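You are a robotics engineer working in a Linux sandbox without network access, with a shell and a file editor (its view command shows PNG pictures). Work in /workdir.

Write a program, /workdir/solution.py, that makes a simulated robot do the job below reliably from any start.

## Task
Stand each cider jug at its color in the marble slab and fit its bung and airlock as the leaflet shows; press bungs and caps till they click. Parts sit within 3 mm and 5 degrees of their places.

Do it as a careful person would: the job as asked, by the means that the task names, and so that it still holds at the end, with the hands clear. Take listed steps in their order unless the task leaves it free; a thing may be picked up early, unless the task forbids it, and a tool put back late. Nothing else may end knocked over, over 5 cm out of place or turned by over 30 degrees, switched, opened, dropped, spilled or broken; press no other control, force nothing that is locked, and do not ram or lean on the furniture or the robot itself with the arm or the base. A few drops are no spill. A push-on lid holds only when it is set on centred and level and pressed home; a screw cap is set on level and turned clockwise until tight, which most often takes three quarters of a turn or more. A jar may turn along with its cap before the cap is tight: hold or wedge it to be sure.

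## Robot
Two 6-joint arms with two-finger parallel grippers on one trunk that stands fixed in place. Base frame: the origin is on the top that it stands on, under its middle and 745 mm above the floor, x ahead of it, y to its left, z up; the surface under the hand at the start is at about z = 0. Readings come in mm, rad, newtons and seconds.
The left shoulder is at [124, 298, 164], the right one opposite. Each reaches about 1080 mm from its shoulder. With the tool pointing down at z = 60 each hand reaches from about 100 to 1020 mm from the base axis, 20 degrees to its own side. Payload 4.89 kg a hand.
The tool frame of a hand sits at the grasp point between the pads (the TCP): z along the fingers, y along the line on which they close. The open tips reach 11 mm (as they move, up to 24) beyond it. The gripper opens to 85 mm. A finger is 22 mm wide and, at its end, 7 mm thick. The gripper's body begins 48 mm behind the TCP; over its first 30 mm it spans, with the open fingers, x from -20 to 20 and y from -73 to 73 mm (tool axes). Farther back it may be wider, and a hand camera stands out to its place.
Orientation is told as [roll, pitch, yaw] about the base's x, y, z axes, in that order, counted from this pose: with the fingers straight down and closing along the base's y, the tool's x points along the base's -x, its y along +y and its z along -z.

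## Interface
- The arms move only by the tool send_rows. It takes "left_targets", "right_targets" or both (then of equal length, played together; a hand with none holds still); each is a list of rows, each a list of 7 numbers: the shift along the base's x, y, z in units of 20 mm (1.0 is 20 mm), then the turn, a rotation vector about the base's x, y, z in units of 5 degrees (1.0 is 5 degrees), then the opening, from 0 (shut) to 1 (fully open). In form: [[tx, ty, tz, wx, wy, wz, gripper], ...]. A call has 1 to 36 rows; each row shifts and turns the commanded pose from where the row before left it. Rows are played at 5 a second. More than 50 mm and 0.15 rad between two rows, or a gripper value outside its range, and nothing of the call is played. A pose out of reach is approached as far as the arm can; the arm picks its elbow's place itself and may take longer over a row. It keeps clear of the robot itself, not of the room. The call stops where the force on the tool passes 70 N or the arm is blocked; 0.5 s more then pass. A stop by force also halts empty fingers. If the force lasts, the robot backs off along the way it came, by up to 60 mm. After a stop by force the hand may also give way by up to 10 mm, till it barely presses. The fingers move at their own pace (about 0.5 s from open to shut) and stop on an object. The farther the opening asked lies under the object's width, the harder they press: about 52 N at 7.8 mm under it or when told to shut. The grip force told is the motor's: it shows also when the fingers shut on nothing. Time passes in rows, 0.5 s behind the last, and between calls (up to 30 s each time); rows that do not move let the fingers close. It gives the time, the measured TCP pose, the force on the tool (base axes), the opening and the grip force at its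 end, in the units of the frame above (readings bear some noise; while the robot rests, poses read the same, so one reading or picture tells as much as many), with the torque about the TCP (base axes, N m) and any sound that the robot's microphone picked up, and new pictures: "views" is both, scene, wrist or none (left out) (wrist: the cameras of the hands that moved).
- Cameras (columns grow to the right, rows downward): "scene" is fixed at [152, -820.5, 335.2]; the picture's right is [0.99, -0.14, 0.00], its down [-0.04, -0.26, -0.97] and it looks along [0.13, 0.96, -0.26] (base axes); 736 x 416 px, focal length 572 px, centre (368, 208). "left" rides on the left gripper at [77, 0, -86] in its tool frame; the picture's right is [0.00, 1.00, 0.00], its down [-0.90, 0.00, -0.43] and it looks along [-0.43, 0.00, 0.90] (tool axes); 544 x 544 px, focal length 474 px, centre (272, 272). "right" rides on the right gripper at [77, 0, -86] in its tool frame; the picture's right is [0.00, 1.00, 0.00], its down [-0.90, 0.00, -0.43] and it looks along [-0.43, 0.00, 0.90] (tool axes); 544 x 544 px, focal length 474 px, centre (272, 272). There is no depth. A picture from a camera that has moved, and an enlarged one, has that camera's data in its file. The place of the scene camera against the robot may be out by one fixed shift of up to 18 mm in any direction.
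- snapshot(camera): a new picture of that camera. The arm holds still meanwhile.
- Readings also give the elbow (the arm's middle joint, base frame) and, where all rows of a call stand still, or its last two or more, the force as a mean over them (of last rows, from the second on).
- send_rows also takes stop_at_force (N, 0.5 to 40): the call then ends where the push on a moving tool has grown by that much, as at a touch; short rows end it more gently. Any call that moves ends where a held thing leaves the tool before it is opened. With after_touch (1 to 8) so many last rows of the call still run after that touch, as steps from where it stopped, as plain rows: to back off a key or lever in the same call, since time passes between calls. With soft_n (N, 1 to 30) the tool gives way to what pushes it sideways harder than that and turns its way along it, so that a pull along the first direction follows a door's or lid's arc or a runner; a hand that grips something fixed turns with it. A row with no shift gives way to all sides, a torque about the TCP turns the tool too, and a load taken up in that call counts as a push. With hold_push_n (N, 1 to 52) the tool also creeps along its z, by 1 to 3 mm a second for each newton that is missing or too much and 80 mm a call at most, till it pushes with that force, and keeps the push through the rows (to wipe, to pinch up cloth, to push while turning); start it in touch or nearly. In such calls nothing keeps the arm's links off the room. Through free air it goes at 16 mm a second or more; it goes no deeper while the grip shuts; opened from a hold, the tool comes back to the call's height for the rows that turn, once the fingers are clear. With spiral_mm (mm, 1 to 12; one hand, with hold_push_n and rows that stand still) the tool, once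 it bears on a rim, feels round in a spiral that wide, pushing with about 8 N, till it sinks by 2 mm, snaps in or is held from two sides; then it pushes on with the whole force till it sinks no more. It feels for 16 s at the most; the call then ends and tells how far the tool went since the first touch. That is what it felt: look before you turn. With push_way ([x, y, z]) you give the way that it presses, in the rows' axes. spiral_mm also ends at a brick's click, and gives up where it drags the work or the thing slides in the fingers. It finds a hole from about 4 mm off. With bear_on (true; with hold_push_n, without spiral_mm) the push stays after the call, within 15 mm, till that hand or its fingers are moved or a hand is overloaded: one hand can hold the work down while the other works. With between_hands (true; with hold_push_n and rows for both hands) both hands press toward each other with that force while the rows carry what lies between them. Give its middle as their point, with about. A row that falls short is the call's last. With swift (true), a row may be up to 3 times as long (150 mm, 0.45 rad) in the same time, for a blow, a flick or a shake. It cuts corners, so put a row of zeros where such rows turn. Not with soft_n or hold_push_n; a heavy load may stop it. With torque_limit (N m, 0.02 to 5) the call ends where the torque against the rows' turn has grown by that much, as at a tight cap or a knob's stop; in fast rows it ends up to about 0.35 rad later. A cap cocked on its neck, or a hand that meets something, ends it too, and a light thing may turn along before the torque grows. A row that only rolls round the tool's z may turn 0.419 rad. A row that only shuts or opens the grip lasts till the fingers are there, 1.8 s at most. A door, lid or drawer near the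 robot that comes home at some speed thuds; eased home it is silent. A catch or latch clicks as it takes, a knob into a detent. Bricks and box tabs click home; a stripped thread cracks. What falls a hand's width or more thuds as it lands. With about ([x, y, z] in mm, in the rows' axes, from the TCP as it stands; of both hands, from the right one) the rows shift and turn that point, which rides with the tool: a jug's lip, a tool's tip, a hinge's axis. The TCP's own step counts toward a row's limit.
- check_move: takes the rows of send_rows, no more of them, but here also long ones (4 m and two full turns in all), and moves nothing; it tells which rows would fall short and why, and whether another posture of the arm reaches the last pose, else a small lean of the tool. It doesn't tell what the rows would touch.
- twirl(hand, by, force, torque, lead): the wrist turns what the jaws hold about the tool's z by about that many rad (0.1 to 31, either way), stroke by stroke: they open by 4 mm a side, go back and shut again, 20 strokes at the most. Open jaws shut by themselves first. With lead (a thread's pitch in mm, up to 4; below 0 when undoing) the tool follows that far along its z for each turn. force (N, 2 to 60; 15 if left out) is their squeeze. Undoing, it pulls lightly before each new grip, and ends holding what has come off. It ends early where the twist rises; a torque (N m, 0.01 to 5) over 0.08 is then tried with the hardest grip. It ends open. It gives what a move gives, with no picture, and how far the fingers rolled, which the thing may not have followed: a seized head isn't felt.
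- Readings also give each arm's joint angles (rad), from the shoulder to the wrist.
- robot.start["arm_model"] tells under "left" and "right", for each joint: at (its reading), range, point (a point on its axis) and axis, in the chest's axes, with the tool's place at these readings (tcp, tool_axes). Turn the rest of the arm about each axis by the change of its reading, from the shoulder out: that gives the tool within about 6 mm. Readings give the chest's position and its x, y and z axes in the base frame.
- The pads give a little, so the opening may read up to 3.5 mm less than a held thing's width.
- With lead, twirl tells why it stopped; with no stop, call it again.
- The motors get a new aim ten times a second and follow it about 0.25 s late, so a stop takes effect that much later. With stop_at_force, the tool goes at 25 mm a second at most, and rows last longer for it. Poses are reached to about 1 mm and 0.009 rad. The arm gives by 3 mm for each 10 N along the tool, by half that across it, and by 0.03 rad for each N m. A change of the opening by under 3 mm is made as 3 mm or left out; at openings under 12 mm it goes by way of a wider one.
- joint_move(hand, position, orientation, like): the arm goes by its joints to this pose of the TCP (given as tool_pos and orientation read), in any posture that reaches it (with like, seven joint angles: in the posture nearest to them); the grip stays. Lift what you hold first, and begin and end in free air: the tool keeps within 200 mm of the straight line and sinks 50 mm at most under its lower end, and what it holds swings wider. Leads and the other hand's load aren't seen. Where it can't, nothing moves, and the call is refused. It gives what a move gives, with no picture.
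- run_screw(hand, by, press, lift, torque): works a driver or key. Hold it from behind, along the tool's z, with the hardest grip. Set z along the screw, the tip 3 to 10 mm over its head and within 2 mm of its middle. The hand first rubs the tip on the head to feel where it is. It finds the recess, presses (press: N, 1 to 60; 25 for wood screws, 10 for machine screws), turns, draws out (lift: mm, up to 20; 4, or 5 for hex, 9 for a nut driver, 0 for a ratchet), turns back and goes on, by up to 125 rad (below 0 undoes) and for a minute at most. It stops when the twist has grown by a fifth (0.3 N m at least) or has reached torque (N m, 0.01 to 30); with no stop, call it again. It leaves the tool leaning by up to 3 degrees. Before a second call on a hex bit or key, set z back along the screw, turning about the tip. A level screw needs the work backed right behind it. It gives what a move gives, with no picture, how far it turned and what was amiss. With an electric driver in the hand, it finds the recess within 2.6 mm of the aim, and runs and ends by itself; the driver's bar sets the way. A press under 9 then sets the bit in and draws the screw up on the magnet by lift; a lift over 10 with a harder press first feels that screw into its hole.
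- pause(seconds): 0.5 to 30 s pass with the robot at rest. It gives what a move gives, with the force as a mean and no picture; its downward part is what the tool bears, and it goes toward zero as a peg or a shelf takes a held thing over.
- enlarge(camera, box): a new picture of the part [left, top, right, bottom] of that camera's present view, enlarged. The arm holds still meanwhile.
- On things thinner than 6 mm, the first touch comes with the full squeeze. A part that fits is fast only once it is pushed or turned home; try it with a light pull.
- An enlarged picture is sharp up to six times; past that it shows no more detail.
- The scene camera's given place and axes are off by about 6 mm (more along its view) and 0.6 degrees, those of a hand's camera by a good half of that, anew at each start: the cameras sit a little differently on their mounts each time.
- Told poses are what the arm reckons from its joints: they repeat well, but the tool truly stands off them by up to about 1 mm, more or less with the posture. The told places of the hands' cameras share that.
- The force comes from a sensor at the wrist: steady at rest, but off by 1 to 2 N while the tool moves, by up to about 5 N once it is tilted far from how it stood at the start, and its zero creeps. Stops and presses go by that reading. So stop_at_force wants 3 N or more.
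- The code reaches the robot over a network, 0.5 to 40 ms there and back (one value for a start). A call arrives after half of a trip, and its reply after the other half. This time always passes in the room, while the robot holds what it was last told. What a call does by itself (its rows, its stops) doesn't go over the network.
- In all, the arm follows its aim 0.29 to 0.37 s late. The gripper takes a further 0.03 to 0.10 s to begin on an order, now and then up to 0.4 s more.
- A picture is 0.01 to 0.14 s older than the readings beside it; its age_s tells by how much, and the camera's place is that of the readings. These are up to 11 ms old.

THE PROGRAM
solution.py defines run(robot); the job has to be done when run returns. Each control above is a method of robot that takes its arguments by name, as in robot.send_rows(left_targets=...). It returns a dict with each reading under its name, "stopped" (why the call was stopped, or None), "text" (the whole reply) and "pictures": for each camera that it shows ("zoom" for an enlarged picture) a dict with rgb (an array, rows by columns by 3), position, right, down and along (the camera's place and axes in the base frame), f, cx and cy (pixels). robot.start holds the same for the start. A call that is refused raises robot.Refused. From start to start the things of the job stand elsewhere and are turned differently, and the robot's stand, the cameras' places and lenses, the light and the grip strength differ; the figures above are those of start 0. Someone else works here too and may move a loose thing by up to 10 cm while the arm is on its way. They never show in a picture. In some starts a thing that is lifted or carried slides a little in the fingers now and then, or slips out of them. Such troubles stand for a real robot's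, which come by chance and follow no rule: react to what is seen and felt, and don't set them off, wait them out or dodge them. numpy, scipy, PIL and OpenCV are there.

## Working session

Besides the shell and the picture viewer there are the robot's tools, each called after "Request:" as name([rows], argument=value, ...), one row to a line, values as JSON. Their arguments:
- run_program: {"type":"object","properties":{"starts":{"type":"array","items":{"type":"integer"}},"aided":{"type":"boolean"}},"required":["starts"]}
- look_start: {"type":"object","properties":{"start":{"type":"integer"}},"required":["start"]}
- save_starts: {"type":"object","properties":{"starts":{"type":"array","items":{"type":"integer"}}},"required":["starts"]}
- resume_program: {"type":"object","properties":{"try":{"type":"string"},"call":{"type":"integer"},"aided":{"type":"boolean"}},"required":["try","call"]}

Start 0 reads:
t: 0.0
left_tool_pos: [548.2, 523.6, 298.8]
left_orientation: [0.0, 0.0, 0.0]
left_ft_force: [0.0, 0.0, 0.0]
left_ft_torque: [0.0, 0.0, 0.0]
left_gripper_width: 85.2
left_finger_force: 0.1
left_joint angles: [-0.482, -0.019, 0.0, 1.714, 1.693, 1.571, -0.482]
left_elbow: [56.0, 410.0, 589.1]
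right_tool_pos: [549.7, -112.9, 296.4]
right_orientation: [0.0, 0.0, -0.002]
right_ft_force: [0.0, 0.0, 0.0]
right_ft_torque: [0.0, 0.0, 0.0]
right_gripper_width: 85.2
right_finger_force: 0.0
right_joint angles: [0.326, 0.173, 0.0, 1.511, 1.684, 1.571, 0.328]
right_elbow: [127.0, -390.1, 582.9]
chest position: [-0.1, 0.1, 164.0]
chest axes: [[1.0, -0.0004, 0.0], [0.0004, 1.0, 0.0], [0.0, 0.0, 1.0]]
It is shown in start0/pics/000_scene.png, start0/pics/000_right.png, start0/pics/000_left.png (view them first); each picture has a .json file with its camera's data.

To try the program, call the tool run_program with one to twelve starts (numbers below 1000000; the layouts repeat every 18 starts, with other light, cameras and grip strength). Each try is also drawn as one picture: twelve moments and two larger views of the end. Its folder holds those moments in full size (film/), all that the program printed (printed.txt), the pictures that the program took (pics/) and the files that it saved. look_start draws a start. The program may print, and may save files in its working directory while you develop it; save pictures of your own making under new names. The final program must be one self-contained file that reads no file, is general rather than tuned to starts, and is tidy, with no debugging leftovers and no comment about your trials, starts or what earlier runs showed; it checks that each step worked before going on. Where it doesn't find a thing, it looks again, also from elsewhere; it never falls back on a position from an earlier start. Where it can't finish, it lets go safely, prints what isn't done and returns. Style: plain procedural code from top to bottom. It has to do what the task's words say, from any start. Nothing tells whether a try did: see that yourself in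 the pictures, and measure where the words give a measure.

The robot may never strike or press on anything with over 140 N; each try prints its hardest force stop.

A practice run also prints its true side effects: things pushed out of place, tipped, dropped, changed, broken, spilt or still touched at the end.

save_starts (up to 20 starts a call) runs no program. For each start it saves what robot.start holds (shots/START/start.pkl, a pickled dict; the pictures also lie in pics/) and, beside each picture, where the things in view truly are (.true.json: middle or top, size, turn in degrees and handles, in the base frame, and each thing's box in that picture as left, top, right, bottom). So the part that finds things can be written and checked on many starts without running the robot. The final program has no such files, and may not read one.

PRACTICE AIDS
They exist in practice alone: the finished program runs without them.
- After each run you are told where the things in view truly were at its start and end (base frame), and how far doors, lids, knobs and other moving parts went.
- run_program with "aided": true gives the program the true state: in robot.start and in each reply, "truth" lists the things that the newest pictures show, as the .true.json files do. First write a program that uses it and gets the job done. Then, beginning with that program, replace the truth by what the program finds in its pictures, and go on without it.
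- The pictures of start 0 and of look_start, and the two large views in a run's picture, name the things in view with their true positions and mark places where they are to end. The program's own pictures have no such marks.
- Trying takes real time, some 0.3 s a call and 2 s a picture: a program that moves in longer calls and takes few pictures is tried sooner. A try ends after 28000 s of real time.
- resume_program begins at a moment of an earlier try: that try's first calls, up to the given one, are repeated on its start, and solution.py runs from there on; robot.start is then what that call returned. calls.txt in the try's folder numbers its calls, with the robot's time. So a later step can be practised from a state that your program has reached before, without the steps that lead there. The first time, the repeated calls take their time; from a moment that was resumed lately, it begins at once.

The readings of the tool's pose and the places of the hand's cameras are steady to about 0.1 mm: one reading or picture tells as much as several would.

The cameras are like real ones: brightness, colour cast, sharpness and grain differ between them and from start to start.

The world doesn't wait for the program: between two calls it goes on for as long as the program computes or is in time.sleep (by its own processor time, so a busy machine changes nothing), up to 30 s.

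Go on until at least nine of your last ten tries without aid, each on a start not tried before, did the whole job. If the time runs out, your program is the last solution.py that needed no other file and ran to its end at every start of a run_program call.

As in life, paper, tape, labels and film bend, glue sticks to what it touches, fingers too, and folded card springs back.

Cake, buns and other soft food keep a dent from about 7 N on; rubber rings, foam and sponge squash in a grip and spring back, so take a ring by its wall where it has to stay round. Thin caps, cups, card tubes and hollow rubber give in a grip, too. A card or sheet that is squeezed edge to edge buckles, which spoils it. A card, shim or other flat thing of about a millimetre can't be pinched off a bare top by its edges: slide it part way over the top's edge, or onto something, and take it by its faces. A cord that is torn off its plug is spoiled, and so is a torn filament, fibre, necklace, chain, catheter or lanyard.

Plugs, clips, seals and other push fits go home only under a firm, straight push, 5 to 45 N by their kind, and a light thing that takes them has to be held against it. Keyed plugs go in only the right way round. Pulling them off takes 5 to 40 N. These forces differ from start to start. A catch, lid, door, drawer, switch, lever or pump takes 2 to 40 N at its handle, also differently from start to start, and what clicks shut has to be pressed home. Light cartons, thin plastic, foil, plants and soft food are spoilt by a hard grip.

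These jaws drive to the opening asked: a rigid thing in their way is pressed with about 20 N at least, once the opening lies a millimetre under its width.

```bash
cd /workdir; ls -laR . | head -50; cat start0/pics/*.json; nproc; free -g; python3 -V
```

```text
.:
total 16
drwxr-xr-x  4 agent agent 4096 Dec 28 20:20 .
drwxr-xr-x 22 root  root  4096 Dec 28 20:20 ..
drwxr-xr-x  2 agent agent 4096 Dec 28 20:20 pics
drwxr-xr-x  3 agent agent 4096 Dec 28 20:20 start0

./pics:
total 8
drwxr-xr-x 2 agent agent 4096 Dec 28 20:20 .
drwxr-xr-x 4 agent agent 4096 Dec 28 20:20 ..

./start0:
total 12
drwxr-xr-x 3 agent agent 4096 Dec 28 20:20 .
drwxr-xr-x 4 agent agent 4096 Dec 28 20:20 ..
drwxr-xr-x 2 agent agent 4096 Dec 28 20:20 pics

./start0/pics:
total 1192
drwxr-xr-x 2 agent agent   4096 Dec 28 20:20 .
drwxr-xr-x 3 agent agent   4096 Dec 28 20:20 ..
-rw-r--r-- 1 agent agent    189 Jan  1  1970 000_left.json
-rw-r--r-- 1 agent agent 384126 Jan  1  1970 000_left.png
-rw-r--r-- 1 agent agent    193 Jan  1  1970 000_right.json
-rw-r--r-- 1 agent agent 327186 Jan  1  1970 000_right.png
-rw-r--r-- 1 agent agent    195 Jan  1  1970 000_scene.json
-rw-r--r-- 1 agent agent 486308 Jan  1  1970 000_scene.png
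{"position": [471.1, 522.6, 384.8], "right": [-0.0004, 1.0, -0.0001], "down": [0.9028, 0.0004, 0.43], "along": [0.43, 0.0001, -0.9028], "f": 474.4, "cx": 272.0, "cy": 272.0, "age_s": 0.045}{"position": [473.0, -112.8, 383.3], "right": [0.0011, 1.0, 0.0015], "down": [0.9026, -0.0017, 0.4306], "along": [0.4306, 0.0008, -0.9026], "f": 474.4, "cx": 272.0, "cy": 272.0, "age_s": 0.027}{"position": [152.0, -820.5, 335.2], "right": [0.9903, -0.1388, 0.0], "down": [-0.0359, -0.2559, -0.966], "along": [0.1341, 0.9567, -0.2584], "f": 571.5, "cx": 368.0, "cy": 208.0, "age_s": 0.091}2
               total        used        free      shared  buff/cache   available
Mem:               3           0           3           0           0           3
Swap:              0           0           0
Python 3.13.15
```

View /workdir/start0/pics/000_scene.png

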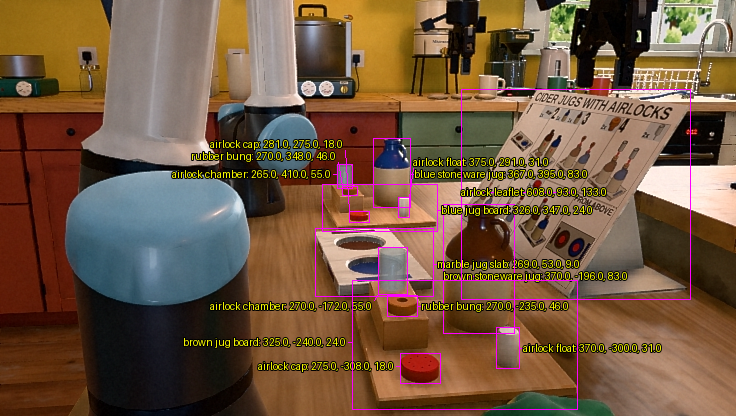

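View /workdir/start0/pics/000_right.png

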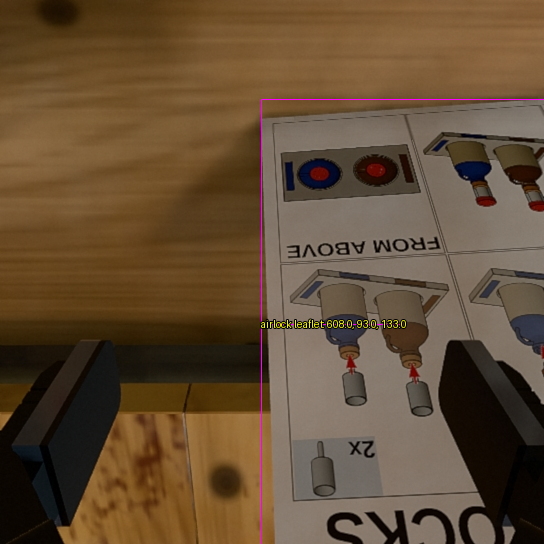

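View /workdir/start0/pics/000_left.png

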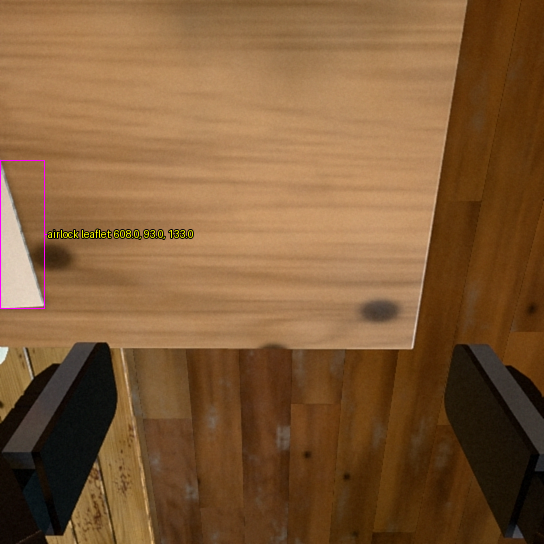

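Request:
save_starts(starts=[0,1,2,3,4,5,6,7,8,9,10,11,12,13,14,15,16,17])

```text
shots/0: start.pkl, pics/000_scene.true.json, pics/000_right.true.json, pics/000_left.true.json
shots/1: start.pkl, pics/000_scene.true.json, pics/000_right.true.json, pics/000_left.true.json
shots/2: start.pkl, pics/000_scene.true.json, pics/000_right.true.json, pics/000_left.true.json
shots/3: start.pkl, pics/000_scene.true.json, pics/000_right.true.json, pics/000_left.true.json
shots/4: start.pkl, pics/000_scene.true.json, pics/000_right.true.json, pics/000_left.true.json
shots/5: start.pkl, pics/000_scene.true.json, pics/000_right.true.json, pics/000_left.true.json
shots/6: start.pkl, pics/000_scene.true.json, pics/000_right.true.json, pics/000_left.true.json
shots/7: start.pkl, pics/000_scene.true.json, pics/000_right.true.json, pics/000_left.true.json
shots/8: start.pkl, pics/000_scene.true.json, pics/000_right.true.json, pics/000_left.true.json
shots/9: start.pkl, pics/000_scene.true.json, pics/000_right.true.json, pics/000_left.true.json
shots/10: start.pkl, pics/000_scene.true.json, pics/000_right.true.json, pics/000_left.true.json
shots/11: start.pkl, pics/000_scene.true.json, pics/000_right.true.json, pics/000_left.true.json
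shots/12: start.pkl, pics/000_scene.true.json, pics/000_right.true.json, pics/000_left.true.json
shots/13: start.pkl, pics/000_scene.true.json, pics/000_right.true.json, pics/000_left.true.json
shots/14: start.pkl, pics/000_scene.true.json, pics/000_right.true.json, pics/000_left.true.json
shots/15: start.pkl, pics/000_scene.true.json, pics/000_right.true.json, pics/000_left.true.json
shots/16: start.pkl, pics/000_scene.true.json, pics/000_right.true.json, pics/000_left.true.json
shots/17: start.pkl, pics/000_scene.true.json, pics/000_right.true.json, pics/000_left.true.json
```

Request:
look_start(start=1)

```text
t: 0.0
left_tool_pos: [650.5, 470.9, 269.6]
left_orientation: [0.0, 0.0, 0.0]
left_ft_force: [0.0, 0.0, 0.0]
left_ft_torque: [0.0, 0.0, 0.0]
left_gripper_width: 85.3
left_finger_force: 0.1
left_joint angles: [-0.314, 0.216, 0.0, 1.529, 1.744, 1.571, -0.314]
left_elbow: [149.2, 441.0, 579.1]
right_tool_pos: [601.6, -85.2, 302.3]
right_orientation: [0.0, 0.0, 0.0]
right_ft_force: [0.0, 0.0, 0.0]
right_ft_torque: [0.0, 0.0, 0.0]
right_gripper_width: 85.3
right_finger_force: 0.0
right_joint angles: [0.342, 0.314, 0.0, 1.318, 1.632, 1.571, 0.342]
right_elbow: [181.0, -368.8, 567.9]
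chest position: [0.1, 0.0, 164.0]
chest axes: [[1.0, -0.0004, 0.0], [0.0004, 1.0, 0.0], [0.0, 0.0, 1.0]]
pictures: runs/002_start1/pics/000_scene.png, runs/002_start1/pics/000_right.png, runs/002_start1/pics/000_left.png
```

```bash
cd /workdir; ls shots/0 shots/0/pics runs/*; cat shots/0/pics/000_scene.true.json; python3 -c "
import pickle
d=pickle.load(open('shots/0/start.pkl','rb'))
for k,v in d.items():
    if k!='pictures': print(k, v)
"
```

```text
runs/002_start1:
pics

shots/0:
pics
start.pkl

shots/0/pics:
000_left.json
000_left.png
000_left.true.json
000_right.json
000_right.png
000_right.true.json
000_scene.json
000_scene.png
000_scene.true.json
{"time_s": 0.0, "things": [{"name": "marble jug slab", "centre": [269.0, 53.0, 9.0], "size": [260.0, 136.0, 18.0], "yaw": -85.0, "tilt": 0, "foot_top_z": [0.0, 18.0], "box": [315, 228, 433, 296]}, {"name": "brown stoneware jug", "centre": [370.0, -196.0, 83.0], "size": [82.0, 80.0, 142.0], "yaw": -55.0, "tilt": 0, "foot_top_z": [12.0, 154.0], "box": [443, 204, 514, 333]}, {"name": "airlock chamber", "centre": [270.0, -172.0, 55.0], "size": [34.0, 34.0, 82.0], "yaw": -90.0, "tilt": 0, "foot_top_z": [14.0, 96.0], "box": [378, 247, 407, 294]}, {"name": "airlock float", "centre": [370.0, -300.0, 31.0], "size": [22.0, 22.0, 37.0], "yaw": -90.0, "tilt": 0, "foot_top_z": [12.0, 49.0], "box": [496, 327, 519, 368]}, {"name": "blue stoneware jug", "centre": [367.0, 395.0, 83.0], "size": [82.0, 80.0, 142.0], "yaw": -50.0, "tilt": 0, "foot_top_z": [12.0, 154.0], "box": [373, 138, 410, 207]}, {"name": "airlock chamber", "centre": [265.0, 410.0, 55.0], "size": [34.0, 34.0, 82.0], "yaw": -85.0, "tilt": 0, "foot_top_z": [14.0, 96.0], "box": [337, 164, 352, 188]}, {"name": "airlock float", "centre": [375.0, 291.0, 31.0], "size": [22.0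, 22.0, 37.0], "yaw": -85.0, "tilt": 0, "foot_top_z": [12.0, 49.0], "box": [398, 197, 409, 217]}, {"name": "rubber bung", "centre": [270.0, -235.0, 46.0], "size": [33.0, 33.0, 28.0], "yaw": -90.0, "tilt": 0, "foot_top_z": [32.0, 60.0], "box": [387, 295, 417, 316]}, {"name": "airlock cap", "centre": [275.0, -308.0, 18.0], "size": [40.0, 40.0, 12.0], "yaw": -90.0, "tilt": 0, "foot_top_z": [12.0, 24.0], "box": [400, 353, 440, 383]}, {"name": "rubber bung", "centre": [270.0, 348.0, 46.0], "size": [33.0, 33.0, 28.0], "yaw": -85.0, "tilt": 0, "foot_top_z": [32.0, 60.0], "box": [342, 186, 357, 195]}, {"name": "airlock cap", "centre": [281.0, 275.0, 18.0], "size": [40.0, 40.0, 12.0], "yaw": -85.0, "tilt": 0, "foot_top_z": [12.0, 24.0], "box": [349, 211, 369, 222]}, {"name": "airlock leaflet", "centre": [608.0, 93.0, 133.0], "size": [420.0, 193.0, 265.0], "yaw": -86.0, "tilt": 0, "foot_top_z": [0.0, 265.0], "box": [461, 89, 690, 299]}, {"name": "brown jug board", "centre": [325.0, -240.0, 24.0], "size": [220.0, 200.0, 48.0], "yaw": -90.0, "tilt": 0, "foot_top_z": [0.0, 48.0], "box": [352, 280, 577, 409]}, {"name": "blue jug board", "centre": [326.0, 347.0, 24.0], "size": [220.0, 200.0, 48.0], "yaw": -85.0, "tilt": 0, "foot_top_z": [0.0, 48.0], "box": [322, 184, 437, 231]}]}stopped None
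text t: 0.0
left_tool_pos: [548.2, 523.6, 298.8]
left_orientation: [0.0, 0.0, 0.0]
left_ft_force: [0.0, 0.0, 0.0]
left_ft_torque: [0.0, 0.0, 0.0]
left_gripper_width: 85.2
left_finger_force: 0.1
left_joint angles: [-0.482, -0.019, 0.0, 1.714, 1.693, 1.571, -0.482]
left_elbow: [56.0, 410.0, 589.1]
right_tool_pos: [549.7, -112.9, 296.4]
right_orientation: [0.0, 0.0, -0.002]
right_ft_force: [0.0, 0.0, 0.0]
right_ft_torque: [0.0, 0.0, 0.0]
right_gripper_width: 85.2
right_finger_force: 0.0
right_joint angles: [0.326, 0.173, 0.0, 1.511, 1.684, 1.571, 0.328]
right_elbow: [127.0, -390.1, 582.9]
chest position: [-0.1, 0.1, 164.0]
chest axes: [[1.0, -0.0004, 0.0], [0.0004, 1.0, 0.0], [0.0, 0.0, 1.0]]
t 0.0
left_tool_pos [548.2, 523.6, 298.8]
left_orientation [0.0, 0.0, 0.0]
left_ft_force [0.0, 0.0, 0.0]
left_ft_torque [0.0, 0.0, 0.0]
left_gripper_width 85.2
left_finger_force 0.1
left_joint angles [-0.482, -0.019, 0.0, 1.714, 1.693, 1.571, -0.482]
left_elbow [56.0, 410.0, 589.1]
right_tool_pos [549.7, -112.9, 296.4]
right_orientation [0.0, 0.0, -0.002]
right_ft_force [0.0, 0.0, 0.0]
right_ft_torque [0.0, 0.0, 0.0]
right_gripper_width 85.2
right_finger_force 0.0
right_joint angles [0.326, 0.173, 0.0, 1.511, 1.684, 1.571, 0.328]
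right_elbow [127.0, -390.1, 582.9]
chest position [-0.1, 0.1, 164.0]
chest axes [[1.0, -0.0004, 0.0], [0.0004, 1.0, 0.0], [0.0, 0.0, 1.0]]
arm_model {'left': {'at': [-0.48154, -0.01955, 0.0, 1.71339, 1.69332, 1.57045, -0.48171], 'range': [[-2.96706, 2.96706], [-1.65806, 1.95477], [0.0, 0.0], [0.03491, 2.86234], [-1.15192, 4.76475], [-2.96706, 2.96706], [-3.05433, 3.05433]], 'point': [[60.0, 420.0, 0.0], [123.9, 297.7, 0.0], [123.9, 297.7, 0.0], [55.9, 409.9, 425.0], [400.7, 590.1, 376.9], [459.5, 477.5, 376.9], [548.1, 523.8, 276.8]], 'axis': [[0.0, 0.0, -1.0], [-0.4631, 0.8863, 0.0], [0.0, 0.0, 0.0], [-0.4631, 0.8863, 0.0], [0.4631, -0.8863, 0.0], [0.8863, 0.4631, -0.0005], [0.0003, 0.0005, 1.0]], 'slides': [False, False, False, False, False, False, False], 'tcp': [548.0, 523.7, 134.8], 'tool_axes': [[-1.0, 0.0003, 0.0003], [0.0003, 1.0, -0.0005], [-0.0003, -0.0005, -1.0]]}, 'right': {'at': [0.32585, 0.17209, 0.0, 1.51198, 1.68442, 1.56992, 0.32795], 'range': [[-2.96706, 2.96706], [-1.65806, 1.95477], [0.0, 0.0], [0.03491, 2.86234], [-1.15192, 4.76475], [-2.96706, 2.96706], [-3.05433, 3.05433]], 'point': [[60.0, -420.0, 0.0], [15.8, -289.3, 0.0], [15.8, -289.3, 0.0], [126.7, -390.1, 418.8], [495.7, -265.4, 374.5], [455.0, -145.1, 374.5], [549.7, -112.9, 274.5]], 'axis': [[0.0, 0.0, 1.0], [-0.3202, 0.9474, 0.0], [0.0, 0.0, 0.0], [-0.3202, 0.9474, 0.0], [0.3202, -0.9474, 0.0], [-0.9474, -0.3202, -0.0004], [0.0001, 0.0009, -1.0]], 'slides': [False, False, False, False, False, False, False], 'tcp': [549.8, -112.8, 132.4], 'tool_axes': [[-1.0, 0.002, -0.0001], [0.002, 1.0, 0.0009], [0.0001, 0.0009, -1.0]]}}
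```

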